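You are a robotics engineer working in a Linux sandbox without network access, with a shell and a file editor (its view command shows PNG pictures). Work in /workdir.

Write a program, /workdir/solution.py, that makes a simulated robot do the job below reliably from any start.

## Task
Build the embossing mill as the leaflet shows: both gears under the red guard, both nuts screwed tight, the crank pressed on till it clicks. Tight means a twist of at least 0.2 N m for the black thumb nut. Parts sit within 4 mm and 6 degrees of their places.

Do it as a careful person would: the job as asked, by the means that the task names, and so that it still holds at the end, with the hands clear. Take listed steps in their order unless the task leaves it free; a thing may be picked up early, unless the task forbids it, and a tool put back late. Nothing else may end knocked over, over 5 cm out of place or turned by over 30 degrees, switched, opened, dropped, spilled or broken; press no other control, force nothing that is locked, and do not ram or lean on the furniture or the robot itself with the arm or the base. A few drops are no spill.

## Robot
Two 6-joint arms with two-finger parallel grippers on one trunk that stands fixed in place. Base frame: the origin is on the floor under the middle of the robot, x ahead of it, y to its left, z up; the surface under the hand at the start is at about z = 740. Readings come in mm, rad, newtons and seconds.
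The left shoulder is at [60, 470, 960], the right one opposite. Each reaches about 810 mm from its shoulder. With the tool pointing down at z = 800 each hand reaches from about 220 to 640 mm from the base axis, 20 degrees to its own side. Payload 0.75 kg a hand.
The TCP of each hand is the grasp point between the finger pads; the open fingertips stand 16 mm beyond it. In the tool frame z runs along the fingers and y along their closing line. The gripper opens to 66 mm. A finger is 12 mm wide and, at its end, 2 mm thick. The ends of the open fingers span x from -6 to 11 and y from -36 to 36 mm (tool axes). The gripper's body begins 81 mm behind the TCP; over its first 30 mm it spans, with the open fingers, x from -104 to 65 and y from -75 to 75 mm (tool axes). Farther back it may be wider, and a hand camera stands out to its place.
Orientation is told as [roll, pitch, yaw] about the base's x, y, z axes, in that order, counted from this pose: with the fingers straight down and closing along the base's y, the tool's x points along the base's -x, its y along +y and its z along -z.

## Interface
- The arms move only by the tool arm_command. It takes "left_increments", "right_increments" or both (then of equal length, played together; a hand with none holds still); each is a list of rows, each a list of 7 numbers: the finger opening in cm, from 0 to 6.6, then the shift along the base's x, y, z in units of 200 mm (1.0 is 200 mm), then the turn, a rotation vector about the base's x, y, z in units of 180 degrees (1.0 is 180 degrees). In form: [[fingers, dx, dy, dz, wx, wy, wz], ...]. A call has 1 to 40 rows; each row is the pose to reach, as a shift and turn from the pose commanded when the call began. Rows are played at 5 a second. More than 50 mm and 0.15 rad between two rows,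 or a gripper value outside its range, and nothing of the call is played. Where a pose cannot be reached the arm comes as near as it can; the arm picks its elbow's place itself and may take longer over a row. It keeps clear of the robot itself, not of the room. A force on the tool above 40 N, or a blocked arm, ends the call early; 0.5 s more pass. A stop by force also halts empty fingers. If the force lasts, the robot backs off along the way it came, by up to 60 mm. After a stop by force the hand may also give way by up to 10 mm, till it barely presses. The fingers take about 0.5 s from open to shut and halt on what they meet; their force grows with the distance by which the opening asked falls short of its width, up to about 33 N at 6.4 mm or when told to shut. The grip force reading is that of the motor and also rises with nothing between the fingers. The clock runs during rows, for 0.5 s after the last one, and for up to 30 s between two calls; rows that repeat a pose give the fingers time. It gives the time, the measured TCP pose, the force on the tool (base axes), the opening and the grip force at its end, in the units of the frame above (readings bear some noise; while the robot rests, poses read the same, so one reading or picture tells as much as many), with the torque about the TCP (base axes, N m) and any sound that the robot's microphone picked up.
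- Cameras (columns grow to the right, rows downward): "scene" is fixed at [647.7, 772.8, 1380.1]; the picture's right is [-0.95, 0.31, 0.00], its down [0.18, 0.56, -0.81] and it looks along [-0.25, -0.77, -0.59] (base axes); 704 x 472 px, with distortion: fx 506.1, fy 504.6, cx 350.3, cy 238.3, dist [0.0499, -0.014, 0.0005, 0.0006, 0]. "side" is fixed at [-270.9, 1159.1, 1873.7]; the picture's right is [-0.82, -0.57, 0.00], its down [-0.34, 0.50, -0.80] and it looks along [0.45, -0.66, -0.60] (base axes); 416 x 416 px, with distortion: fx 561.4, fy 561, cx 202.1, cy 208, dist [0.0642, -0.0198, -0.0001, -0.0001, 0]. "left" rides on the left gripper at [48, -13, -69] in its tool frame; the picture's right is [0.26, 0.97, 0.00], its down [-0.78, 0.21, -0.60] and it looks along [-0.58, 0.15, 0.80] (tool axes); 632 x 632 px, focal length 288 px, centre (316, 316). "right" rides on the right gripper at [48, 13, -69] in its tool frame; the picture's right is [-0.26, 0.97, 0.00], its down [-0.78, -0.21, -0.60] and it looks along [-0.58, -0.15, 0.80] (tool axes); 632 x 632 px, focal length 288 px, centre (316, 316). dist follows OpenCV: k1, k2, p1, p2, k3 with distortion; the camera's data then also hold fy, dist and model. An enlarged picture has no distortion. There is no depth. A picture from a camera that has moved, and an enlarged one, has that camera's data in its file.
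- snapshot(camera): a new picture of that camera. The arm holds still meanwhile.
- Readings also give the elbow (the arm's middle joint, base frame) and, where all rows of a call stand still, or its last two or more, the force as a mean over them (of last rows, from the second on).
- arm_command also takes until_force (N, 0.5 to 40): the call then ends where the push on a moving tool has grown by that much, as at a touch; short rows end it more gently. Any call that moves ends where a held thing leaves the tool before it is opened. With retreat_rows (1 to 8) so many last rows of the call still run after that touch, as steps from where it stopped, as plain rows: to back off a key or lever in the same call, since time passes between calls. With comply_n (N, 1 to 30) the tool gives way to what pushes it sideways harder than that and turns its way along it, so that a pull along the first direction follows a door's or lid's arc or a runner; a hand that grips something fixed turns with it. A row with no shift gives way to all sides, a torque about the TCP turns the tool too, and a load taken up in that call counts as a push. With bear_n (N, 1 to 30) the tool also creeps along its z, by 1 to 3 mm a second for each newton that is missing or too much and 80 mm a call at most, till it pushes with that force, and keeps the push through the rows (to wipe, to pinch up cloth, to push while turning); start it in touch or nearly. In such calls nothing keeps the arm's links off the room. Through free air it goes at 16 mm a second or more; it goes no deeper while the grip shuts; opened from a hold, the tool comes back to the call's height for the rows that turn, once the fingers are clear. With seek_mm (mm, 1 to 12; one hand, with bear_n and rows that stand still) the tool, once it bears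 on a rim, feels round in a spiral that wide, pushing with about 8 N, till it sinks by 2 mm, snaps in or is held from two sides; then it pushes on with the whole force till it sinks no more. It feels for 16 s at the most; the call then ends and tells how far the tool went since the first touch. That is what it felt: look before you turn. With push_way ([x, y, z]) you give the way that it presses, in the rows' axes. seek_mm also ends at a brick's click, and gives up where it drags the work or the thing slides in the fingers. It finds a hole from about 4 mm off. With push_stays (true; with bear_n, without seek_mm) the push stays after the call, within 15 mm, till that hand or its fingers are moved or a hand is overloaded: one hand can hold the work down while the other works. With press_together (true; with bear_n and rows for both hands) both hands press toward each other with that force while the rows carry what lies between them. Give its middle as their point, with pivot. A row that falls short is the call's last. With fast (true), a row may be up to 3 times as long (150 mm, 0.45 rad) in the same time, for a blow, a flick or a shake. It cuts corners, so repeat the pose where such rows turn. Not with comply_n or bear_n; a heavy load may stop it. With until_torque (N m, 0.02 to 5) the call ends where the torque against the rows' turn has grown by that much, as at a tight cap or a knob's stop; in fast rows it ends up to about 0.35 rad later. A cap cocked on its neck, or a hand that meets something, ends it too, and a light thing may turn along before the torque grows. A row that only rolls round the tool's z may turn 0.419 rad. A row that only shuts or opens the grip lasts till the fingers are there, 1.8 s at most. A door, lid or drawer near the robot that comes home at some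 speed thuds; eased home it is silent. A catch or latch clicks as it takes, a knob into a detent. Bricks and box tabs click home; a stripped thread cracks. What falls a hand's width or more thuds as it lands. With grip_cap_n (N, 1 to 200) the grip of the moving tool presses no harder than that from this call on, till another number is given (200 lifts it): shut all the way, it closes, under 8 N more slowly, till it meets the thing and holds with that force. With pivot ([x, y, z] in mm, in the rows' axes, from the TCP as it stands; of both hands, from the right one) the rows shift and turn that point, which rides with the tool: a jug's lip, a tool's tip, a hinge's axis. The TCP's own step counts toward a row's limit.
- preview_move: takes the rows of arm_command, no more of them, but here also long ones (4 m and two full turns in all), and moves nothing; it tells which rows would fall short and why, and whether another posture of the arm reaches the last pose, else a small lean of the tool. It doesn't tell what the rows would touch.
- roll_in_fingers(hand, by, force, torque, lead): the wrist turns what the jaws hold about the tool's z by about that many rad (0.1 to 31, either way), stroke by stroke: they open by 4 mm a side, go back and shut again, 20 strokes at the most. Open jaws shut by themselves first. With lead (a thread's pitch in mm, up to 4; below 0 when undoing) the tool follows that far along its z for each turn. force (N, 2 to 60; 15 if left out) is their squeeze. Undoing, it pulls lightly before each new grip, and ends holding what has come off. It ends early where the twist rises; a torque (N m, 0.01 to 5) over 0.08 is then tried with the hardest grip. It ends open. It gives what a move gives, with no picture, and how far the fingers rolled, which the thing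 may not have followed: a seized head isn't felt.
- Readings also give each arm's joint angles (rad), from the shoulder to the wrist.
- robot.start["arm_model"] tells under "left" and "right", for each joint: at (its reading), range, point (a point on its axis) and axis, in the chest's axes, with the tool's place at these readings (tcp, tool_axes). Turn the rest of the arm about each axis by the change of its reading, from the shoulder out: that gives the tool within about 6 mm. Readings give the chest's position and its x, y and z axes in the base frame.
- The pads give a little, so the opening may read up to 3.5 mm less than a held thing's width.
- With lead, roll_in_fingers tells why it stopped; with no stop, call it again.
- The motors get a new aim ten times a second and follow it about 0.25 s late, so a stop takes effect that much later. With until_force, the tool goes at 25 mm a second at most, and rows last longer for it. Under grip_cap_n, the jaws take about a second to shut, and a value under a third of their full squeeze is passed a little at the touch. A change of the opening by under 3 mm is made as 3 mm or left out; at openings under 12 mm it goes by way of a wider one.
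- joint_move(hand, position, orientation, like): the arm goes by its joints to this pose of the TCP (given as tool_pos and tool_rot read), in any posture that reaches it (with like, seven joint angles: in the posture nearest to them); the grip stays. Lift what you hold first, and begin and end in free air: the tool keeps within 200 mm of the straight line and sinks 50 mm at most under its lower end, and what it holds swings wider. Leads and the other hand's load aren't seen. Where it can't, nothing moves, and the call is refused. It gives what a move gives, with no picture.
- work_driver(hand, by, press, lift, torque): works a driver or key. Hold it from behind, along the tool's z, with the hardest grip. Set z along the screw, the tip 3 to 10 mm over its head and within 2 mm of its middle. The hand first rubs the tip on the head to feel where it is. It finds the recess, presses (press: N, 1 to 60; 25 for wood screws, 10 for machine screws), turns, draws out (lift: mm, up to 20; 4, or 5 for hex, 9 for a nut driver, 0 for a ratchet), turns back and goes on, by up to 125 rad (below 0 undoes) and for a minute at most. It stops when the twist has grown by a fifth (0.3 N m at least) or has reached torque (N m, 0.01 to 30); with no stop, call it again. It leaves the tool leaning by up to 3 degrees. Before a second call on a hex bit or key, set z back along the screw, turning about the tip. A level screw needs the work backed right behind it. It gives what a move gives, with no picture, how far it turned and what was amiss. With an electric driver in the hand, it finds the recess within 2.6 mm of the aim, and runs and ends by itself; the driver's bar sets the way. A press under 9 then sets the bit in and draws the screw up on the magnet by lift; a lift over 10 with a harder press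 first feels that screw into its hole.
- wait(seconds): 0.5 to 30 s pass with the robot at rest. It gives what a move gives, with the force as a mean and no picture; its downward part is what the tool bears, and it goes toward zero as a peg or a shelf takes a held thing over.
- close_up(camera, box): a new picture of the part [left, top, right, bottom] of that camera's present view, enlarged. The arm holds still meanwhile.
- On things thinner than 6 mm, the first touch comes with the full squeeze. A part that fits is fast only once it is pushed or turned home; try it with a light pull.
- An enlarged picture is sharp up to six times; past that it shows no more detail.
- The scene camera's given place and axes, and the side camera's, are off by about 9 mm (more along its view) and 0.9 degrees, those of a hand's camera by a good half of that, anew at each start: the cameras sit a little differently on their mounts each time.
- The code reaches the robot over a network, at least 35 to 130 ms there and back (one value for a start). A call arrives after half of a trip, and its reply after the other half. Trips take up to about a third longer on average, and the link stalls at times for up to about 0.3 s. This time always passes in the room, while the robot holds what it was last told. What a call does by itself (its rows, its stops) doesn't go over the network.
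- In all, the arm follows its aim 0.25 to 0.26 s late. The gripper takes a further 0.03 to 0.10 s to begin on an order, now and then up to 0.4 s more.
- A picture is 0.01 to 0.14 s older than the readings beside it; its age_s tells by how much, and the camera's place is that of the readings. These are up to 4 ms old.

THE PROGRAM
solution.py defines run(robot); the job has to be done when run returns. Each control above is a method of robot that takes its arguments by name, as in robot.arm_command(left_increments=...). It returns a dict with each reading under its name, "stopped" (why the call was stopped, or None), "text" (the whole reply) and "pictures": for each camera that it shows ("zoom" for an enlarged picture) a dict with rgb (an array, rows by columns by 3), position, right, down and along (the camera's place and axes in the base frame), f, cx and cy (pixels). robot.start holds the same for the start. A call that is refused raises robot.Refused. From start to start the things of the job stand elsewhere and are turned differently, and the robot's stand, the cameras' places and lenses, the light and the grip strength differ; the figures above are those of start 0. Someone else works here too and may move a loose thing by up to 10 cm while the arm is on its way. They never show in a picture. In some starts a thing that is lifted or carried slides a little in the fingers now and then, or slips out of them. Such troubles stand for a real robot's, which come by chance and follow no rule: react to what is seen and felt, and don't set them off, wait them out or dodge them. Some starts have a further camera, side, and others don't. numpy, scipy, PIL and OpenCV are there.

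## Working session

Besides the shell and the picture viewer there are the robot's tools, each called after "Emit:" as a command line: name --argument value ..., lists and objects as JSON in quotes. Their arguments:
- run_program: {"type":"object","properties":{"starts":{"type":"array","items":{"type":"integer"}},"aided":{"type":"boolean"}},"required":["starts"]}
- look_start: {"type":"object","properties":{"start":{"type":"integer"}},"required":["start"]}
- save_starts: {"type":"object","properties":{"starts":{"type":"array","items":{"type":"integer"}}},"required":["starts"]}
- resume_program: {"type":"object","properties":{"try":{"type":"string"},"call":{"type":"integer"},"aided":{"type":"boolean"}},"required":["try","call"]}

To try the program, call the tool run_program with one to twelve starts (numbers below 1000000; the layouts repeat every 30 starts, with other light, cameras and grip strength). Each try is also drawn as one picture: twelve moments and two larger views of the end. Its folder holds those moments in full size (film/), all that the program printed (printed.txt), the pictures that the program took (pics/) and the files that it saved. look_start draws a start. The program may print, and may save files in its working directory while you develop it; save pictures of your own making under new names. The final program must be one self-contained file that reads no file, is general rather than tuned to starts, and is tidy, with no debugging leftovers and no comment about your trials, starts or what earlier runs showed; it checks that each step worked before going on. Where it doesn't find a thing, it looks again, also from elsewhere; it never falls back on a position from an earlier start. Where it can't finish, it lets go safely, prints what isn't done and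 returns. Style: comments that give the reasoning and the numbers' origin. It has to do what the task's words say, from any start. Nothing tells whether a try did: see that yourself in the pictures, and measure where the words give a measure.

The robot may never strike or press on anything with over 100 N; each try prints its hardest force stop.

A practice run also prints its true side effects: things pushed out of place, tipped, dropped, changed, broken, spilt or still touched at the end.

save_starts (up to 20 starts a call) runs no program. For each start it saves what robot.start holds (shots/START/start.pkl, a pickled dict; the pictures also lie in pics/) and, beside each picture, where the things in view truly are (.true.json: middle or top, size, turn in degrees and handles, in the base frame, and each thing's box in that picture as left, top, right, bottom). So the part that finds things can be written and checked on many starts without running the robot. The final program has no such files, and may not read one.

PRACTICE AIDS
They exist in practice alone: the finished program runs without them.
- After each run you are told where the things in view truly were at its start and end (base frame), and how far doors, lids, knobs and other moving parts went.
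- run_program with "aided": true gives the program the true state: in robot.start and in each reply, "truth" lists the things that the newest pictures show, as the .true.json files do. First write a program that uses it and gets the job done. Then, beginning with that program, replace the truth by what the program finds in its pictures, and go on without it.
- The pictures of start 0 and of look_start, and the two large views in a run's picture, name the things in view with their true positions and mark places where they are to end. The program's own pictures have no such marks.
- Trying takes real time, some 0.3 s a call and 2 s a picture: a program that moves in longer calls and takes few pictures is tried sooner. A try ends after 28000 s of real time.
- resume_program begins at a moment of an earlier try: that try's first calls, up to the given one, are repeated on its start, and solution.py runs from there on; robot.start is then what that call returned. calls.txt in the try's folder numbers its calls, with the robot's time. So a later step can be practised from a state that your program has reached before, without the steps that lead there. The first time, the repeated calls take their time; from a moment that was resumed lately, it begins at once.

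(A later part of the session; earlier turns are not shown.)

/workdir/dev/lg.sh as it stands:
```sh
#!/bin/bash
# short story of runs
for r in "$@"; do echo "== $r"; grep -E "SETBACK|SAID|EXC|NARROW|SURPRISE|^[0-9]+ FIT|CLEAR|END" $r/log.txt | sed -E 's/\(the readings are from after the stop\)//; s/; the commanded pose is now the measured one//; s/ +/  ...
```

```bash
cd /workdir; cat src/m_fitting.py src/n_fastening.py
```

```text
# ----------------------------------------------------------------------------------------
# Fitting a held part. One picture shows both the part and the mill, so their relative pose is
# known to about 0.2 mm. The arm itself lands within 1 to 2 mm; what is left of that is taken
# up by the parts' chamfers or by feeling round.
# ----------------------------------------------------------------------------------------

class Fitting:
    """Heights count from the seat, against the way in which the part goes in."""

    def __init__(self, hands, arm, seat, goal):
        self.hands, self.arm, self.seat, self.goal = hands, arm, seat, goal
        self.thing = arm.held
        self.part, self.height = shifted(goal, seat.outset), seat.rise + 25
        hands.travel(arm, hands.base.T @ self.part @ inv(arm.hold))
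        hands.see_held(arm)
        hands.check_base(arm)
        self.mill = hands.base.T        # as this hand's readings have it just here
        last = self.tool(shifted(goal, seat.way * seat.early))
        note('room', strain(arm, last[None])[0], hand_clearance(last, arm.gap, hands.others(self.thing)))
        if strain(arm, last[None])[0] == np.inf or hand_clearance(last, arm.gap, hands.others(self.thing)) < -4:
            raise Setback('it sits too badly in the fingers')

    def tool(self, part):
        return self.mill @ part @ inv(self.arm.hold)

    def move(self, parts):
        """Takes the part through these poses in the mill."""
        return self.arm.follow(self.arm.solve(np.array([self.tool(part) for part in parts])))

    def go(self, *heights):
        return self.move([shifted(self.goal, self.seat.way * h) for h in heights])

    def measure(self, tag=''):
        """Sees where the part is in the mill. Gives its height."""
        hands, arm, seat, B = self.hands, self.arm, self.seat, self.hands.base.T
        shape = self.thing.shape
        front = shape.corners[shape.corners @ seat.way < shape.low @ seat.way + 20]
        entry = apply(B @ shifted(self.goal, seat.way * seat.rise), front)
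        view = close_view(arm, np.vstack([entry, apply(arm.tool() @ arm.hold, shape.corners)]), 18)
        if not hands.see_held(arm, view):
            raise Setback('it does not show in the fingers')
        lever = carry(B[:3, 3] - entry.mean(0))
        fit = refine(hands.base.shape, B, lever @ spread(1.2, 0.25) @ lever.T, view.camera(), view,
                     hands.in_the_way(view, hands.base))
        note('local', fit.score, fit.count, apply(fit.T @ inv(B), entry.mean(0)) - entry.mean(0), show=(view, hands.base.shape, inv(view.camera()) @ fit.T))
        if fit.score < 0.42:
            hands.check_base(arm)
        self.mill = fit.T if fit.score > 0.42 else hands.base.T
        self.part = inv(self.mill) @ arm.tool() @ arm.hold
        off = change(self.goal, self.part)
        self.height = off[:3] @ seat.way
        self.aside = off[:3] - self.height * seat.way
        note('  ' + tag, self.aside, 'over entry', self.height - seat.rise, 'left', self.height, off[3:] / DEG, arm.force)
        return self.height

    def feel(self):
        """Bears lightly on the rim and feels round for the opening."""
        arm = self.arm
        rows = [[arm.opening / 10, 0, 0, 0, 0, 0, 0]] * 2
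        arm.read(arm.robot.arm_command(**{arm.name + '_increments': rows}, bear_n=4, seek_mm=2,
                                       push_way=list(-self.mill[:3, :3] @ self.seat.way)))
        arm.rest()

    def hover(self):
        """Steps anew, from just outside the rim, till the part is lined up."""
        rim = self.seat.rise
        for tries in range(8):
            first = np.clip(self.height + 1.5, rim + 5, rim + 15)
            self.go(first, *np.linspace(first, rim + 3.5, 4))
            aimed = self.arm.solve(self.tool(shifted(self.goal, self.seat.way * (rim + 3.5))))
            if self.measure('HOVER') > rim + 0.5:
                self.arm.retrim(aimed)
                if abs(self.aside).max() < self.seat.play * (1 + tries / 6):
                    return

    def enter(self, depth):
        """Gets the part `depth` past the rim at which it first can touch."""
        rim = self.seat.rise
        for tries in range(6):
            self.hover()
            self.go(*np.arange(self.height - 1.5, rim - depth - 3, -1.5), rim - depth - 2.5)
            if self.measure('DOWN') < rim - depth:
                return
            if tries % 2 and self.seat.kind.name != 'nut':      # feeling round would cock a nut on its thread
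                self.feel()
                if self.measure('FELT') < rim - depth:
                    return
        raise Setback('it does not go in')

    def tip_in(self):
        """The sockets have sharp rims and only 0.3 mm of play. So the part is leaned till one
        corner of its foot hangs 4 mm lower than the next, that corner is dipped in and drawn into
        the socket's own, and the part is stood up as it sinks. This forgives 2.5 mm each way."""
        arm, seat, hands = self.arm, self.seat, self.hands
        foot = np.r_[seat.foot, 0]

        def leaned(side, share, inward, height):
            corner = seat.T[:3, 3] + foot * (seat.outward + side)
            # Beyond 13 degrees the foot would be wider than the socket.
            turn = sum(np.cross(UP, way) * min(2 / abs(foot @ way), 13 * DEG) * part
                       for way, part in ((seat.outward, share), (side, share ** 2)))
            at = corner + UP * (seat.rise + height) - inward * (seat.outward + side)
            return pose(at, rot_exp(turn)) @ pose(-corner) @ self.goal

        def cost(side):
            T = self.tool(leaned(side, 1, 0, 0))
            return strain(arm, T[None])[0] + crowding(hand_clearance(T, arm.gap, hands.others(self.thing)))

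        side = min((np.cross(UP, seat.outward) * s for s in (1, -1)), key=cost)
        note('side', side, cost(side), cost(-side))
        for _ in range(5):
            start, end = self.part, leaned(side, 1, 2.5, 10)
            self.move([nudge(start, change(start, end) * t + np.r_[UP * 20 * t * (1 - t), 0, 0, 0]) for t in np.arange(1, 7) / 6]
                      + [leaned(side, 1, 2.5, h) for h in (7, 5)])
            self.measure('LEANED')
            note('     corner', change(leaned(side, 1, 2.5, 5), self.part)[:3])
            self.move([leaned(side, *step) for step in (
                (1, 2.5, 3), (1, 2.5, 1), (1, 2.5, -1), (1, 2.5, -2.5), (1, 0.5, -3), (1, -1.5, -3.5), (1, -3.5, -4),
                (1, -3.5, -5), (0.8, -3.5, -5.5), (0.6, -3, -6.5), (0.45, -2, -7.5), (0.3, -1, -8))])
            if self.measure('TIPPED') < seat.rise - 3:
                self.move([leaned(side, *step) for step in ((0.2, 0, -9), (0.1, 0, -11), (0, 0, -12), (0, 0, -13.5))])
                self.measure('STOOD')
                return
        raise Setback('it does not go in')

    def lower(self, height):
        """Slides it on, a little farther than `height`, since the arm is soft."""
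        for _ in range(3):
            if self.height > height + 1.5:
                self.go(*np.linspace(self.height, height - 2, int((self.height - height) / 6) + 3)[1:])
                self.measure('LOWERED')
        if self.height > height + 6:
            raise Setback('it sticks on its way in')

    def insert(self):
        name = self.seat.kind.name
        if name == 'nut':
            return self.enter(1.5)      # as far as the stud's tapered end lets it go without turning
        if self.seat.foot:
            self.tip_in()
        else:
            self.enter(2.5)
        if name in ('steel', 'brass'):
            self.lower(22)              # the drum is lined up anew before it sinks between the bearings
        return self.lower(self.seat.early)

    def back_out(self):
        self.go(*np.linspace(self.height, self.seat.rise + 25, 8)[1:])
# ----------------------------------------------------------------------------------------
# Making fast: the nuts are screwed down, and the crank is pressed home.
# ----------------------------------------------------------------------------------------

PITCH = 1.0
STROKE = 2.6        # the wrist turns from -2.6 to 2.6 rad of its range of pi each way
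NUT_OPENING = 36.0
TIGHT = 0.42        # N m: the 0.2 that is asked for, 0.1 for the wrist's friction, and a margin


class Screwing:
    """The fingertips' middle is 2.9 mm off the tool's axis, so the arm has to circle the nut's."""

    def __init__(self, hands, arm, seat, left):
        self.hands, self.arm, self.seat, self.nut = hands, arm, seat, seat.thing
        self.left = left            # how far the nut has yet to go down
        self.place()

    def place(self):
        self.nut.fitted = shifted(self.seat.T, UP * self.left)
        self.nut.T, self.nut.cov = self.hands.base.T @ self.nut.fitted, spread((0.5, 0.5, 2), 1)

    def roll(self):
        return self.arm.q[5] * self.arm.sign

    def around(self, roll):
        """The tool's pose for gripping the nut with the wrist at this angle."""
        tips = self.nut.T[:3, 3] - 1.5 * UP
        plain = self.arm.solve(by_the_tips(tips, DOWN))[5] * self.arm.sign
        return by_the_tips(tips, DOWN @ rot_z(roll - plain))

    def look(self):
        self.place()
        if self.hands.see(self.arm, self.nut, 2) is not None:
            self.left = max(self.nut.T[2, 3] - TABLE_Z - self.seat.T[2, 3], 0)

    def regrip(self, roll, newtons):
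        arm = self.arm
        arm.grip(NUT_OPENING)
        rolls = np.linspace(self.roll(), roll, int(abs(roll - self.roll()) / 0.38) + 2)[1:]
        arm.follow(arm.solve(np.array([self.around(r) for r in rolls])), hold=1, fast=True)
        self.look()
        if abs(change(arm.tool(), self.around(roll))[:3]).max() > 2.5:
            arm.settle(self.around(roll), 2.5)
        arm.grip(0, newtons)
        if not 21 < arm.gap < 29:
            raise Setback('the nut is not on its stud')

    def stroke(self):
        """One turn of the wrist. True if the twist rose."""
        arm, start, T, axis = self.arm, self.roll(), self.arm.tool(), self.nut.T[:3, 3]
        turns = np.linspace(0, STROKE - start, int(abs(STROKE - start) / 0.38) + 2)[1:]
        path = arm.solve(np.array([pose(axis, rot_z(-turn)) @ pose(-axis) @ T for turn in turns]))
        stopped = arm.follow(path, hold=0, fast=True, until_torque=0.12)
        note('  STROKE', self.left, self.roll() - start, arm.gap, arm.twist, arm.force, apply(inv(arm.tool()), axis), (stopped or '')[:70])
        self.left = max(self.left - PITCH * (self.roll() - start) / (2 * np.pi), 0)
        if stopped:
            arm.rest()
        return bool(stopped)

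    def tighten(self):
        """Small steps of the wrist alone, with the full squeeze, till the twist is there."""
        arm = self.arm
        self.regrip(-1.0, 200)
        twists = []
        while len(twists) < 40 and not (len(twists) > 1 and np.mean(twists[-2:]) > TIGHT):
            arm.play([arm.aim + np.r_[np.zeros(5), 0.03 * arm.sign]] * 2)
            twists.append(arm.twist)
        note('  TWISTS', self.left, np.array(twists) * 100)
        arm.follow([arm.q], hold=0)
        return np.mean(twists[-2:]) > TIGHT and self.left < 1.5

    def screw(self, gripped):
        """A light squeeze while running it down lets the nut centre itself between the pads."""
        for _ in range(16):         # the thread is 8.5 mm long, and a stroke makes 0.8
            if not gripped:
                self.regrip(-STROKE, 12)
            gripped, down = False, self.left < 0.2
            if (self.stroke() and self.left < 1.5 or down) and self.tighten():
                self.arm.grip(NUT_OPENING)
                self.nut.fitted = self.seat.T
                return
        raise Setback('the nut does not come tight')


def press_crank(hands, seat):
    """One hand holds the mill by its top plate; the other pushes on the hub with its shut tips."""
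    holder, pusher = sorted(hands.arms, key=lambda arm: apply(inv(hands.base.T), arm.shoulder)[0])
    face = seat.thing.fitted[0, 3] + 23.6      # the hub's outer face, before the push

    def holding():
        return hands.base.T @ by_the_tips((-8, 0, POST_TOP + 1), rot_y(-20 * DEG) @ DOWN @ rot_z(np.pi))

    def pushing(before):
        return hands.base.T @ by_the_tips((face + before, 0, seat.T[2, 3]), rot_y(45 * DEG) @ DOWN, tip_x=7.8)

    holder.opening = 64
    hands.travel(holder, backed(holding(), 60))
    hands.check_base(holder)
    holder.settle(holding(), 2.5)
    holder.grip(0)
    note('holder', holder.gap, hand_clearance(holding(), 62, hands.things))
    if not 46 < holder.gap < 54:
        raise Setback('the fingers did not close on the top plate')
    hands.busy = None               # it stays where it is while the other arm works
    try:
        pusher.opening = FULL_GAP
        hands.travel(pusher, shifted(pushing(25), UP * 20))
        hands.check_base(pusher)
        pusher.grip(0, 8)
        pusher.settle(pushing(9), 1.5, 3)
        way = hands.base.T[:3, 0]
        holder.resistance = -12 * way
        holder.follow([holder.q], hold=1)
        # Friction in the joints takes about a quarter of each push; the arm stops itself at 40 N.
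        for newtons in range(0, 45, 5):
            pusher.resistance = newtons * way
            stopped = pusher.follow([pusher.solve(pushing(-2))])
            note('  PUSH', newtons, apply(inv(hands.base.T) @ pusher.tool(), (7.8, 0, TIP_Z)), pusher.force, pusher.clicks, stopped or '')
            if stopped or pusher.clicks + holder.clicks:
                break
        pusher.resistance = np.zeros(3)
        pusher.follow(pusher.line(pushing(20)), hold=0)
    finally:
        holder.resistance, pusher.resistance = np.zeros(3), np.zeros(3)
        holder.rest()
        holder.grip(64)
        hands.withdraw(holder, 60)
        hands.park()
        hands.busy = holder
        hands.calibration.loosen(2, 2)
    if not pusher.clicks + holder.clicks:
        raise Setback('the crank did not click')
```

```bash
cd /workdir; cat src/o_job.py
```

```text
# ----------------------------------------------------------------------------------------
# The job: look round, slide the base into reach, then follow the leaflet step by step.
# ----------------------------------------------------------------------------------------

# For the left hand, mirrored for the right: x, y, z, the lean outward and the turn. Between
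# them they show each point of that side of the table twice, clear of the fingers.
LOOKOUTS = ((300, 140, 1040, 0.5, 1.6), (480, 220, 1100, 0.5, 1.6), (480, 380, 1100, 0.0, -1.2), (300, 300, 1100, 0.0, -0.4))
# What is kept free round the mill, in its frame: room for the hands, and more at the crank's end.
WORK_SPACE = Shape([box((-110, 150), (-100, 100), (0, 8))], (), 20.0)


class Job(Hands):
    def __init__(self, robot):
        super().__init__(robot)
        self.seats = leaflet()
        self.base.lost = True
        self.workplace = None
        self.pulls = 0
        self.clues = []             # where parts were lost
        self.shaken = False         # a setback has left the busy hand wherever it was

    def keep_free(self):
        """The work space, and the straight way to it for as long as the base stands elsewhere."""
        here = self.calibration.place
        on_the_way = [here + np.r_[self.workplace[:2] - here[:2], 0] * t for t in np.linspace(0, 1, 5)]
        return ([Thing(WORK_SPACE, self.calibration.base(self.workplace))]
                + [Thing(self.base.shape, self.calibration.base(place)) for place in on_the_way])

    # --- finding things ---

    def lookouts(self, arms):
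        """Takes the cameras over the whole table, and yields the arm at each stop."""
        for arm in arms:
            for x, y, z, lean, turn in LOOKOUTS:
                x, y = np.add((x, -arm.sign * y), self.chance.uniform(-10, 10, 2))
                heading = np.arctan2(y - arm.shoulder[1], x - arm.shoulder[0])
                arm.opening = FULL_GAP
                self.travel(arm, pose((x, y, z), rot_z(heading) @ rot_y(-lean) @ rot_z(-arm.sign * turn - heading) @ DOWN))
                yield arm

    def find_base(self):
        known = self.base in self.things
        nearby = self.tour(self.base.centre(), 280, 2 * known)
        for arm in itertools.chain(nearby, self.lookouts(self.arms)):
            if known and self.see_base(arm, 0.5):
                break
            middle = TopView(whole_view(arm)).base_middle(self.loose_parts())
            if middle is not None:
                self.calibration.restart(middle)
                self.place_mill()
                if self.see_base(arm, 0.5):
                    break
        else:
            raise Setback('the base is not to be seen')
        self.base.lost = False
        self.things = self.others(self.base) + [self.base]

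    def calibrate(self):
        """Three different views of the base bring each arm's error from 20 mm down to about 2."""
        for arm in sorted(self.arms, key=lambda arm: arm is not self.busy):
            if sum(self.see_base(arm) for _ in self.tour(self.base.centre(), 270, 3, [arm])) < 2:
                self.base.lost = True
                raise Setback('the base is not where it was')
        return True

    def missing(self):
        names = [thing.kind.name for thing in self.things if thing.kind]
        wanted = [seat.kind.name for seat in self.seats]
        return {name: wanted.count(name) - names.count(name) for name in wanted}

    def search(self):
        """Looks for the parts whose place isn't known: where they were lost, all over the table,
        and then closely at whatever is still in doubt."""
        survey = Survey(self.things, self.missing())
        clues, self.clues = self.clues, []
        stops = [self.tour(np.r_[clue[:2], MAT_Z], 260, 3) for clue in clues]
        stops.append(self.lookouts(sorted(self.arms, key=lambda arm: arm is not self.busy)))
        stops.append(arm for point in itertools.islice(iter(survey.puzzle, None), 5) for arm in self.tour(np.array(point), 230, 2))
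        for arm in itertools.chain(*stops):
            survey.add(whole_view(arm))
            if len(survey.tops) > 1:
                survey.identify()
            note('SURVEY', len(survey.spots), len(survey.findings), [kind.name for kind in survey.open_kinds()], survey=survey)
            if not survey.open_kinds():
                break
        note('FOUND', *[f'\n      {f.kind.name} {f.centre()} up {f.T[2, :3] * 10} {np.array(f.scores) * 100}' for f in survey.result()])
        self.things += [Thing(found.shape, found.T, found.kind, found.cov + spread(1.5, 0.5)) for found in survey.result()]
        return survey

    def look_round(self):
        survey = self.search()
        fixtures = survey.fixtures(self.things)
        self.things += fixtures
        self.workplace = choose_workplace(fixtures, self.loose_parts())
        note('FIXTURES', *[f.corners()[:4, :2].ravel() for f in fixtures], self.workplace)
        return True

    # --- setbacks ---

    def free_hand(self):
        """After a setback: puts down what is still held, and takes the hand out of the way."""
        arm = self.busy
        if arm:
            arm.resistance = np.zeros(3)
            arm.rest()
        if arm and arm.held and arm.gap > EMPTY_GAP:
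            self.set_aside(arm, self.keep_free())
        elif arm:
            if arm.held:
                self.clues.append(apply(arm.tool(), (0, 0, TIP_Z)))
                self.things, arm.held = self.others(arm.held), None
            if arm.opening == 0:
                arm.grip(min(arm.gap + 12, FULL_GAP))
            if arm.tool()[2, 3] < TABLE_Z + 170:
                self.withdraw(arm)
        self.shaken = False

    def take_stock(self):
        if self.shaken:
            self.free_hand()
        if self.base.lost:
            self.find_base()
        for thing in [thing for thing in self.things if thing.lost]:
            self.clues.append(thing.centre())
            self.things.remove(thing)
        if self.clues:
            self.search()

    def persist(self, action, tries):
        """Repeats an action till it tells that it is done, putting things right after each setback."""
        reason = 'it takes too many moves'
        for _ in range(tries):
            try:
                self.take_stock()
                if action():
                    return
            except (Setback, self.robot.Refused) as setback:
                note('SETBACK', setback, trace=True)
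                reason, self.shaken = str(setback), True
        raise Setback(reason)

    # --- sliding the base ---

    def clear_away(self, parts):
        """Takes the first of these parts that can be moved to a free spot. False if none can."""
        for part in parts:
            step = plan(self.arms, part, None, self.base.T, self.things, self.keep_free())
            if step:
                note('CLEAR', part.kind.name, step.cost, step.arm.name, step.goal[:3, 3])
                self.pick(step.arm, part, step.grip)
                self.put_down(step.arm, step.goal)
                return True
        return False

    def slide_base(self):
        """One pull, or one part out of the way. True once the base stands well enough."""
        crowd = self.neighbours(Thing(self.base.shape, self.calibration.base(self.workplace)), ELBOW_ROOM)
        if self.clear_away(crowd + [other for part in crowd for other in self.neighbours(part, 40)]):
            return False
        left = misplacement(self.calibration.place, self.workplace)
        note('PLACE', self.calibration.place * (1, 1, 1 / DEG), left)
        if left < 35 + 3 * self.pulls:
            return True
        series = plan_pulls(self.calibration.place, self.workplace, self.arms, Ground(self.others(self.base)))
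        note('SERIES', series[:1])
        if not series or series[0][0] > 45:
            if self.clear_away([part for area in self.keep_free()[1:] for part in self.neighbours(area, 35)]):
                return False
        self.pulls += 1
        if not any(self.pull(pin, step, count) for _, pin, step, count in series[:60]):
            raise Setback('the base cannot be pulled into reach')
        return False

    # --- the leaflet's steps ---

    def choose_step(self, seat):
        """(step, part): the cheapest next move toward filling a seat, which may be to clear away
        a part that is in the fingers' way."""
        parts = [part for part in self.loose_parts() if part.kind is seat.kind]
        if not parts:
            self.search()
            raise Setback('the part was not found')
        keep_free = self.keep_free()
        steps = [(plan(self.arms, part, seat, self.base.T, self.things, keep_free), part) for part in parts]
        options = [(step.cost, step, part) for step, part in steps if step]
        if min((cost for cost, _, _ in options), default=np.inf) > 2 * REGRIP + 1:
            for part, other in [(part, other) for part in parts for other in self.neighbours(part, 50)]:
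                first = plan(self.arms, other, None, self.base.T, self.things, keep_free)
                then = first and plan(self.arms, part, seat, self.base.T, self.others(other), keep_free)
                if first:
                    options.append((first.cost + 1 + (then.cost if then else 50), first, other))
        if not options:
            for part in parts:
                part.lost = True
            raise Setback('no grip reaches the part')
        return min(options, key=lambda option: option[0])[1:]

    def sits(self, arm, seat, thing):
        """Whether a part is in its seat, by one picture; None if it doesn't show there."""
        goal, way = self.base.T @ thing.fitted, self.base.T[:3, :3] @ seat.way
        thing.T, thing.cov = goal, spread(0.5, 1)
        thing.cov[:3, :3] += np.outer(way, way) * (2 + seat.early / 2) ** 2
        swings = seat.kind.name == 'crank'      # round the roller, and a little on it
        thing.cov[3:, 3:] += np.outer(way, way) * (15 * DEG * swings) ** 2
        if self.see(arm, thing, 4) is None:
            return None
        seen = inv(self.base.T) @ thing.T
        off = seen[:3, 3] - seat.T[:3, 3]
        along = np.clip(off @ seat.way, *seat.run)
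        note('SITS', off, seat.kind.angle(seat.T, seen) / DEG)
        # Three quarters of the 4 mm and 6 degrees that are allowed; the rest is for measuring.
        if norm(off - along * seat.way) > 3 or seat.kind.angle(seat.T, seen) > (4.5 + 4 * swings) * DEG:
            return False
        thing.fitted = pose(seat.T[:3, 3] + along * seat.way, seen[:3, :3] if swings else thing.fitted[:3, :3])
        return True

    def check_seat(self, seat):
        """Looks, from elsewhere too if need be, whether a part sits. If not, it is loose again."""
        thing, seen = seat.thing, []
        for arm in itertools.chain([self.busy], self.tour(thing.centre(), 190, 3)):
            self.check_base(arm)
            verdict = self.sits(arm, seat, thing)
            if verdict:
                return self.place_mill()
            seen += [] if verdict is None else [thing.T]
            if len(seen) == 2:
                break
        seat.thing, seat.done, thing.fitted, thing.lost = None, False, None, not seen
        thing.T = seen[-1] if seen else thing.T
        raise Setback('it does not sit in its place')

    def fit(self, arm, seat, goal):
        thing = arm.held
        for each in self.arms:
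            each.clicks = 0
        fitting = Fitting(self, arm, seat, goal)
        try:
            fitting.insert()
        except Setback as setback:
            note('FIT', setback)
            if arm.gap > EMPTY_GAP:     # if it has slipped out instead, it may have fallen into place
                fitting.back_out()
                raise
        seat.thing, thing.fitted = thing, goal
        if seat.kind.name == 'nut' and arm.gap > EMPTY_GAP:
            arm.held = None
            return self.screw(arm, seat, fitting.height, True)
        if any(seat.run):
            thing.fitted = shifted(seat.T, seat.way * np.clip(fitting.height, *seat.run))
        self.let_go(arm)
        self.withdraw(arm, 30 + seat.rise)
        self.place_mill()
        self.check_seat(seat)
        seat.done = not any(seat.run)

    def screw(self, arm, seat, left, gripped):
        Screwing(self, arm, seat, left).screw(gripped)
        self.withdraw(arm)
        self.check_seat(seat)
        seat.done = True

    def fasten(self, seat):
        """For a part that is in place but not yet fast, or not yet checked."""
        if seat.kind.name == 'crank':
            press_crank(self, seat)
            seat.thing.fitted = pose(seat.T[:3, 3] - 5 * seat.way, seat.thing.fitted[:3, :3])
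            self.park()
            next(self.tour(seat.thing.centre(), 190, 1), None)
        self.check_seat(seat)
        if seat.kind.name == 'nut':
            above = by_the_tips(seat.thing.centre() + 30 * UP, DOWN)
            arm = min(self.arms, key=lambda arm: strain(arm, above[None])[0])
            arm.opening = NUT_OPENING
            self.travel(arm, above)
            self.check_base(arm)
            arm.settle(shifted(above, -30 * UP), 2.5)
            self.screw(arm, seat, seat.thing.fitted[2, 3] - seat.T[2, 3], False)
        seat.done = True

    def fill(self, seat):
        """One move toward having this step of the leaflet done. True once it is."""
        if seat.thing:
            self.fasten(seat)
        elif misplacement(self.calibration.place, self.workplace) > 100 + 3 * self.pulls:
            self.slide_base()
        else:
            step, part = self.choose_step(seat)
            note('PLAN', part.kind.name, step.cost, step.arm.name, step.final, step.goal[:3, 3])
            self.pick(step.arm, part, step.grip)
            if step.final:
                self.fit(step.arm, seat, step.goal)
            else:
                self.put_down(step.arm, step.goal)
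        return seat.done

    def inspect(self):
        """A last look at the outer parts, which later steps may have knocked."""
        unseen = [seat for seat in self.seats if seat.kind.name in ('plate', 'nut', 'guard', 'table', 'crank')]
        for arm in self.tour(self.base.centre(), 230, 3):
            self.check_base(arm)
            unseen = [seat for seat in unseen if not self.sits(arm, seat, seat.thing)]
            self.place_mill()
            if not unseen:
                break
        for seat in unseen:
            seat.done = False
        return True

    def build(self):
        for arm in self.arms:
            find_mount(arm, View(arm, self.robot.start['pictures'][arm.name]))
            arm.jump(self.parking(arm))
        self.persist(self.calibrate, 4)
        self.persist(self.look_round, 3)
        checkpoint(self, 'surveyed')
        self.persist(self.slide_base, 24)
        checkpoint(self, 'dragged')
        self.assemble()

    def assemble(self):
        for inspected in (False, True):
            for seat in self.seats:
                if not seat.done:
                    self.persist(lambda: self.fill(seat), 14)
                    checkpoint(self, seat.kind.name)
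            if not inspected:
                self.persist(self.inspect, 3)

    def leave(self):
        """Lets go of what is still held, and takes the hands clear."""
        for _ in range(3):
            try:
                if self.shaken:
                    self.free_hand()
                return self.park()
            except (Setback, self.robot.Refused):
                self.shaken = True


def run(robot):
    job = Job(robot)
    try:
        job.build()
        print('The embossing mill is built.')
    except (Setback, robot.Refused) as setback:
        undone = ', '.join(seat.kind.name for seat in job.seats if not seat.done)
        print(f'Stopped, because {setback}. Not done: {undone}.')
    finally:
        job.leave()
```

```bash
cd /workdir; dev/lg.sh runs/029_start60 runs/029_start62 runs/029_start63 runs/029_start70
```

```text
== runs/029_start60
6 SURPRISE 90.48 
145 CLEAR bronze 2.7 left [330.0 450.0 747.0] 
244  the left tool went since the first touch: [-2.4, 3.1, -1.3] 
255  the left tool went since the first touch: [-1.0, 1.5, -58.0] 
295 SETBACK there is no room for the fingers @fill>pick
339 FIT it does not show in the fingers 
340 SETBACK it does not show in the fingers @fill>fit>insert>lower>measure
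372  the left tool went since the first touch: [1.9, 1.2, -28.9] | (left hand): it sank and bears again, or is held from two sides 
444 FIT it sticks on its way in 
445 SETBACK it sticks on its way in @fill>fit>insert>lower
473  the left tool went since the first touch: [1.5, 2.0, -15.0] | (left hand): it sank and bears again, or is held from two sides 
506  the left tool went since the first touch: [-0.9, 1.2, -9.0] | (left hand): it sank and bears again, or is held from two sides 
539 SETBACK it is not where it was @fill>pick>check_place
824 NARROW 1.77 [20.0, 11.481015478528526] 
830 SURPRISE 627.53 
833 SURPRISE 514.97 
836 SURPRISE 1454.85 
839 FIT the base is not where it was 
840 SETBACK the base is not where it was @fill>fit>insert>tip_in>measure>check_base
841 NARROW 10.91 [7.076770782470703, 20.0] 
842  (left hand): the force on the tool passed its limit at 40 N 
842 SETBACK the arm was stopped on its way @take_stock>free_hand>set_aside>put_down>travel
843 NARROW 8.08 [8.74365520477295, 20.0] 
850 SETBACK it is not where it was @take_stock>free_hand>set_aside>put_down>check_place
898 SETBACK the base is not where it was @fill>fit>__init__>check_base
916 NARROW 3.01 [20.0, 12.075471045186188] 
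922 SURPRISE 1136.42 
925 SURPRISE 993.08 
928 SURPRISE 91.51 
935 SURPRISE 50.1 
965 NARROW 2.06 [6.117077827453613, 20.0] 
990  heard: snap 
994 NARROW 0.89 [18.520296096801758, 20.0] 
1023 END 1595.2 cpu 299 
surveyed:145@285 dragged:201@356 bronze:222@387 bronze:263@464 steel:291@498 spacer:318@537 spacer:380@626 brass:411@664 white:479@766 white:512@815 plate:535@846 nut:632@1013 nut:771@1225 guard:793@1257 table:816@1292 table:936@1488 crank:1000@1575 table:1022@1592 cpu 298 MB 344
== runs/029_start62
142 NARROW 0.46 [16.139291763305664, 13.0] 
159  (right hand): the force on the tool passed its limit at 40 N 
   x4
283 SETBACK it is not where it was @fill>pick>check_place
531  (left hand): the force on the tool passed its limit at 40 N 
731 SETBACK no grip reaches the part @fill>choose_step
   x14
1274 END 1696.7 cpu 339 
surveyed:104@162 dragged:233@324 bronze:255@360 bronze:277@389 steel:328@450 spacer:351@481 spacer:379@516 brass:406@552 white:431@584 white:453@608 plate:477@637 nut:569@783 nut:674@954 guard:710@1003 table:731@1030 cpu 146 MB 338
== runs/029_start63
105 CLEAR spacer 2.0 left [310.0 360.0 755.5] 
320  the left tool went since the first touch: [0.3, 2.4, -2.1] 
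377  the left tool went since the first touch: [0.9, 1.1, -16.9] | (left hand): it sank and bears again, or is held from two sides 
442 FIT it sticks on its way in 
443 SETBACK it sticks on its way in @fill>fit>insert>lower
451 SETBACK no grip reaches the part @fill>choose_step
   x13
552 END 777.8 cpu 165 
surveyed:105@182 dragged:204@315 bronze:227@347 bronze:251@377 steel:277@411 spacer:300@442 spacer:328@494 brass:351@525 white:383@576 white:413@613 cpu 152 MB 255
== runs/029_start70
113 CLEAR spacer 2.0 left [310.0 190.0 755.5] 
175  (right hand): the force on the tool passed its limit at 40 N 
318 SETBACK it is not where it was @fill>pick>check_place
513  (left hand): the force on the tool passed its limit at 40 N 
531 NARROW 3.19 [20.0, 15.264025094168527] 
541 NARROW 5.38 [11.04029914855957, 20.0] 
689 SETBACK the base is not where it was @fill>fit>__init__>check_base
732 SETBACK no grip reaches the part @fill>choose_step
   x14
1071 END 1559.8 cpu 231 
surveyed:113@166 dragged:213@298 bronze:234@327 bronze:262@365 steel:291@404 spacer:316@442 spacer:359@498 brass:383@531 white:407@562 white:428@589 plate:452@620 nut:531@766 nut:639@946 guard:661@982 table:732@1101 cpu 134 MB 300
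```

```bash
cd /workdir; awk '$1>=200 && $1<=345' runs/029_start60/log.txt | grep -v "^[0-9]* base\|settle\|travel" | cut -c1-170
```

```text
201 PLACE [291.7  12.8 -88.6] 12.26 
201 CHECKPOINT dragged 356.5 cpu 204 MB 344 
201 PLAN bronze 0.27 left True [44.0  0.0 42.4] 
203 see bronze 0.67 167 [-4.1  1.8  0.5] [-0.3  1.7  0.5] [325.7 450.0 745.9] #26
205 see bronze 0.63 188 [-0.2 -0.5  0.5] [ 1.3 -1.5 -0.1] [325.5 449.5 746.4] #27
207 gap 20.0 20.8 
209 held 0.65 3 [-1.6  0.1 -0.5] [ 0.6 -0.5  0.4] 20.0 #28
211 held 0.65 3 [-0.8 -0.0  2.1] [-0.2 -4.2 -0.4] 20.0 #29
212 room 0.13 3.68 
214 held 0.59 0 [-0.7  0.4  0.4] [-1.0 -4.0 -0.5] 20.0 #31
214 local 0.53 91 [-0.6  0.6  1.1] #32
214   HOVER [-0.2 -0.9  0.0] over entry 1.43 left 65.33 [-4.1 -0.8  0.3] [-2.8 11.6 -4.7] 
216 held 0.63 0 [ 0.2 -0.1 -0.4] [-0.9 -0.1 -0.4] 20.0 #33
216 local 0.56 94 [-1.0  0.4  1.2] #34
216   DOWN [-0.4  1.3  0.0] over entry -3.35 left 60.55 [-0.0 -0.9  0.2] [ 1.1 -8.4  1.4] 
218 held 0.66 0 [ 0.1 -0.0 -0.1] [ 0.2 -0.7 -0.1] 20.0 #35
218 local 0.56 176 [-0.9  0.3  0.3] #36
218   LOWERED [-1.3  1.1  0.0] over entry -63.86 left 0.04 [-0.6  0.5  0.5] [-4.1 10.1  1.9] 
222 see bronze 0.6 138 [-0.2 -0.3 -1.8] [ 1.0 -0.6  0.3] [292.0 -31.2 780.6] #38
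222 SITS [ 0.3 -0.2 -1.8] 1.19 
222 CHECKPOINT bronze 387.7 cpu 206 MB 344 
222 PLAN bronze 1.12 left True [-44.0   0.0  42.4] 
224 see bronze 0.71 122 [-6.3  2.8  1.3] [-1.8 -0.2  0.6] [552.4 299.8 752.7] #39
225 see spacer 0.65 209 [-5.4  3.1 -0.4] [1.1 0.6 0.9] [549.7 247.6 760.1] #40
227 see bronze 0.66 155 [-1.0  0.3 -0.4] [1.9 0.7 0.1] [551.4 300.1 752.3] #41
230 gap 20.0 20.8 
232 held 0.69 3 [ 0.1  0.2 -0.8] [-0.6  0.3  0.2] 20.0 #42
234 held 0.62 3 [-0.1  0.0  0.2] [-0.4  0.0 -0.2] 20.0 #43
235 room 0.05 3.65 
237 held 0.62 0 [ 0.1  0.0 -0.1] [-0.5 -0.1 -0.2] 20.0 #45
237 local 0.64 143 [0.6 0.3 0.1] #46
237   HOVER [ 0.5 -0.3  0.0] over entry 2.51 left 66.41 [0.0 0.4 0.0] [  7.5 -11.4  -1.7] 
239 held 0.61 0 [ 0.1  0.0 -0.2] [1.0 0.6 0.8] 20.0 #47
239 local 0.63 151 [0.7 0.3 0.1] #48
239   DOWN [1.8 0.3 0.0] over entry -0.75 left 63.15 [-0.3 -1.6 -0.7] [-8.4 11.1 -3.0] 
241 held 0.62 0 [-0.0 -0.1  0.1] [-1.0 -0.0 -0.9] 20.0 #49
241 local 0.63 146 [0.5 0.4 0.3] #50
241   HOVER [ 0.5 -0.7  0.0] over entry 1.17 left 65.07 [-0.1  1.3  0.5] [-6.3  8.1 -4.9] 
243 held 0.63 0 [ 0.0  0.0 -0.1] [1.0 0.3 0.8] 20.0 #51
243 local 0.62 151 [0.6 0.3 0.3] #52
243   DOWN [2.0 0.1 0.0] over entry -1.02 left 62.88 [-0.1 -1.5 -0.6] [ 3.6 -5.8  3.8] 
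244     SAID arm_command the left tool went since the first touch: [-2.4, 3.1, -1.3] 
246 held 0.63 0 [ 0.6 -0.1 -0.9] [-0.6  3.7 -0.5] 20.2 #53
246 local 0.64 156 [ 0.5  0.5 -0.2] #54
246   FELT [-0.0 -1.3  0.0] over entry -0.44 left 63.46 [-3.4 -2.6 -1.2] [-3.2  4.3 -3.3] 
248 held 0.66 0 [-0.1 -0.0  0.0] [-0.8 -0.5 -0.6] 20.2 #55
248 local 0.59 153 [0.5 0.1 0.2] #56
248   HOVER [ 1.0 -0.1  0.0] over entry 3.83 left 67.73 [0.8 0.6 0.7] [ 0.4 -2.0 -0.9] 
250 held 0.69 0 [-0.1  0.0  0.2] [0.1 0.1 0.1] 20.0 #57
250 local 0.6 153 [1.1 0.1 0.4] #58
250   DOWN [0.1 1.9 0.0] over entry -1.9 left 62.0 [ 0.3 -0.4  0.1] [ 7.2 -9.4  7.4] 
252 held 0.68 0 [ 0.0 -0.0 -0.1] [-0.1 -0.1 -0.1] 20.0 #59
252 local 0.59 140 [0.6 0.5 0.2] #60
252   HOVER [0.9 0.7 0.0] over entry 2.71 left 66.61 [-0.1  0.1  0.2] [ 3.1 -4.8 -2.4] 
254 held 0.69 0 [ 0.0  0.0 -0.0] [ 0.1 -0.1  0.0] 20.0 #61
254 local 0.6 149 [0.4 0.3 0.2] #62
254   DOWN [-0.4  1.5  0.0] over entry -2.04 left 61.86 [ 0.1 -0.1  0.0] [-2.7  3.7 -0.4] 
255     SAID arm_command the left tool went since the first touch: [-1.0, 1.5, -58.0] 
257 held 0.65 3 [ 0.0  0.3 -0.1] [-0.3  0.8  0.6] 20.2 #63
257 local 0.57 236 [ 0.3  0.2 -0.0] #64
257   FELT [-1.8  0.8  0.0] over entry -60.1 left 3.8 [ 0.1 -0.8 -0.4] [-3.6  7.3 -4.3] 
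259 held 0.51 10 [ 0.1 -0.2 -0.1] [ 0.0  1.7 -0.7] 20.2 #65
259 local 0.6 248 [ 0.2 -0.0 -0.1] #66
259   LOWERED [-1.5  0.4  0.0] over entry -64.09 left -0.19 [-1.6  0.1  0.6] [-6.5 12.8 -1.5] 
263 see bronze 0.64 129 [ 0.5 -0.0 -0.2] [-0.7 -0.0  0.3] [290.6  57.7 782.2] #68
263 SITS [ 0.0  0.5 -0.2] 0.72 
263 CHECKPOINT bronze 464.9 cpu 208 MB 344 
263 PLAN steel 0.15 right True [ 0.0  0.0 49.4] 
267 see steel 0.54 234 [1.9 2.7 1.0] [-0.7  1.1  0.6] [ 424.7 -258.5  770.9] #69
268 see brass 0.56 192 [ 1.3  2.5 -3.8] [2.0 0.1 1.8] [ 489.7 -276.1  767.3] #70
270 see steel 0.55 220 [-0.1  0.3 -1.7] [ 0.5 -1.6  0.1] [ 424.6 -258.2  769.2] #71
272 gap 29.1 30.0 
274 held 0.47 3 [-0.8 -0.1  2.3] [0.4 0.7 0.1] 29.1 #72
276 held 0.56 3 [0.8 0.1 3.1] [-0.2 -0.1 -0.2] 29.1 #73
277 room 0.09 5.98 
279 held 0.52 0 [-0.0 -0.1  0.0] [-0.2 -0.1  0.1] 29.1 #75
279 local 0.61 258 [0.1 0.1 0.0] #76
279   HOVER [1.2 0.1 0.0] over entry 2.01 left 57.91 [-0.6 -0.0 -0.1] [-2.2 -4.1 -7.4] 
281 held 0.53 0 [ 0.3  0.1 -0.3] [-0.3  0.6  0.0] 29.1 #77
281 local 0.61 252 [0.3 0.4 0.2] #78
281   HOVER [-1.0 -0.6  0.0] over entry 3.61 left 59.51 [-0.3 -0.7 -0.4] [ -4.4 -11.0  -7.7] 
283 held 0.56 0 [ 0.0 -0.0 -0.2] [ 0.1 -0.1 -0.0] 29.1 #79
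283 local 0.61 309 [ 0.2  0.3 -0.1] #80
283   DOWN [ 0.9 -0.6  0.0] over entry -7.89 left 48.01 [ 0.1 -0.1  0.3] [-1.5 -2.0 -7.5] 
285 held 0.54 0 [ 0.1  0.0 -0.2] [0.3 0.1 0.1] 29.1 #81
285 local 0.65 359 [ 0.0  0.2 -0.0] #82
285   LOWERED [ 0.5 -0.3  0.0] over entry -37.39 left 18.51 [ 0.4 -0.0 -0.2] [ 1.5  4.9 -5.5] 
287 held 0.58 0 [-0.1  0.0 -0.1] [0.0 0.9 0.1] 29.1 #83
287 local 0.62 403 [-0.0  0.3  0.2] #84
287   LOWERED [ 0.3 -0.4  0.0] over entry -56.82 left -0.92 [-0.1 -0.6 -0.1] [-1.5 -4.5 -4.5] 
291 see steel 0.59 199 [0.1 0.8 1.5] [ 1.1 -0.1  0.3] [292.2  15.7 790.9] #86
291 SITS [-0.8  0.1  1.5] 1.19 
291 CHECKPOINT steel 498.8 cpu 211 MB 344 
291 PLAN spacer 0.3 left True [44.0  0.0 64.9] 
295 see spacer 0.63 130 [-4.4  0.2  1.9] [-0.8  3.4  0.3] [453.3 302.6 760.9] #87
295 SETBACK there is no room for the fingers  @fill>pick
297 PLAN spacer 0.31 left True [44.0  0.0 64.9] 
299 see spacer 0.68 262 [-3.2 -1.1  1.0] [-1.3  0.5 -0.4] [546.5 246.5 761.0] #88
301 see spacer 0.62 252 [-0.0  0.2  0.4] [-0.2 -0.2  0.1] [546.5 246.7 761.4] #89
303 gap 20.0 20.8 
305 held 0.68 3 [ 1.7  0.1 -1.8] [-0.2  0.6 -0.1] 19.9 #90
307 held 0.62 3 [0.1 0.0 0.0] [ 0.1 -0.1  0.0] 19.9 #91
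308 room 0.08 3.46 
310 held 0.64 0 [-0.0 -0.0  0.1] [ 0.1 -0.1  0.1] 19.9 #93
310 local 0.69 164 [-0.1 -0.3  0.1] #94
310   HOVER [0.1 0.3 0.0] over entry 3.87 left 53.77 [-0.0 -0.0 -0.2] [-3.2  9.2 -3.8] 
312 held 0.62 0 [-0.0  0.0 -0.0] [-0.0 -0.0  0.0] 19.9 #95
312 local 0.67 146 [ 0.1 -0.4  0.2] #96
312   DOWN [-0.5  0.7  0.0] over entry -3.0 left 46.9 [ 0.2  0.1 -0.2] [ 3.5 -8.5  3.1] 
314 held 0.74 0 [-0.1  0.2 -0.3] [-1.1  0.6  0.5] 20.0 #97
314 local 0.6 175 [-0.6 -0.5  1.0] #98
314   LOWERED [-2.2  2.2  0.0] over entry -51.12 left -1.22 [-0.4  1.3 -0.2] [-2.6  5.4 -1.1] 
318 see spacer 0.73 146 [ 0.6  0.2 -0.3] [-0.1  1.3  0.3] [293.9 -28.9 804.6] #100
318 SITS [-0.2  0.6 -0.3] 1.34 
318 CHECKPOINT spacer 537.2 cpu 214 MB 344 
318 PLAN spacer 0.07 left True [-44.0   0.0  64.9] 
320 see spacer 0.61 263 [-1.0 -2.4  0.2] [ 0.4 -3.0  0.3] [452.3 300.2 761.2] #101
322 see spacer 0.65 255 [ 0.0 -0.1 -0.1] [-0.5 -0.1  0.1] [452.4 300.1 761.1] #102
324 gap 19.9 20.8 
326 held 0.7 3 [ 1.9  0.1 -0.7] [0.4 0.6 0.2] 19.9 #103
328 held 0.64 3 [ 0.1 -0.0 -0.1] [ 0.1 -0.1 -0.1] 19.9 #104
329 room 0.01 2.9 
331 held 0.65 0 [-0.0  0.0  0.1] [-0.1 -0.0  0.1] 19.9 #106
331 local 0.65 149 [-0.5 -0.4  0.6] #107
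331   HOVER [-0.5  0.3  0.0] over entry 2.44 left 52.34 [-0.3  0.1  0.2] [ 0.9 -1.8 -1.3] 
333 held 0.64 0 [-0.1  0.0 -0.1] [-0.1 -0.5 -0.0] 19.9 #108
333 local 0.65 147 [-0.3 -0.5  0.4] #109
333   DOWN [-0.4  0.2  0.0] over entry -2.43 left 47.47 [0.8 0.3 0.0] [ 2.5 -2.6  0.5] 
335 held 0.64 0 [ 0.1 -0.0  0.0] [0.1 0.4 0.1] 19.9 #110
335 local 0.66 146 [-0.1 -0.2  0.6] #111
335   HOVER [-0.1 -0.0  0.0] over entry 1.52 left 51.42 [-0.5 -0.0 -0.3] [-0.3  0.6 -2.1] 
337 held 0.66 0 [ 0.0 -0.0 -0.0] [-0.0  0.1  0.0] 19.9 #112
337 local 0.66 144 [-0.2 -0.4  0.5] #113
337   DOWN [-0.2  0.9  0.0] over entry -2.59 left 47.31 [ 0.2 -0.0 -0.2] [ 2.5 -5.0  2.5] 
339 held 0.42 10 [ 3.9  0.4 -0.4] [ 0.3  1.0 -1.2] 15.7 #114
339 FIT it does not show in the fingers 
340 SETBACK it does not show in the fingers  @fill>fit>insert>lower>measure
343 held 0.32 10 [-12.6   0.5  -4.1] [  1.1 -23.4   1.8] 15.7 #115
```

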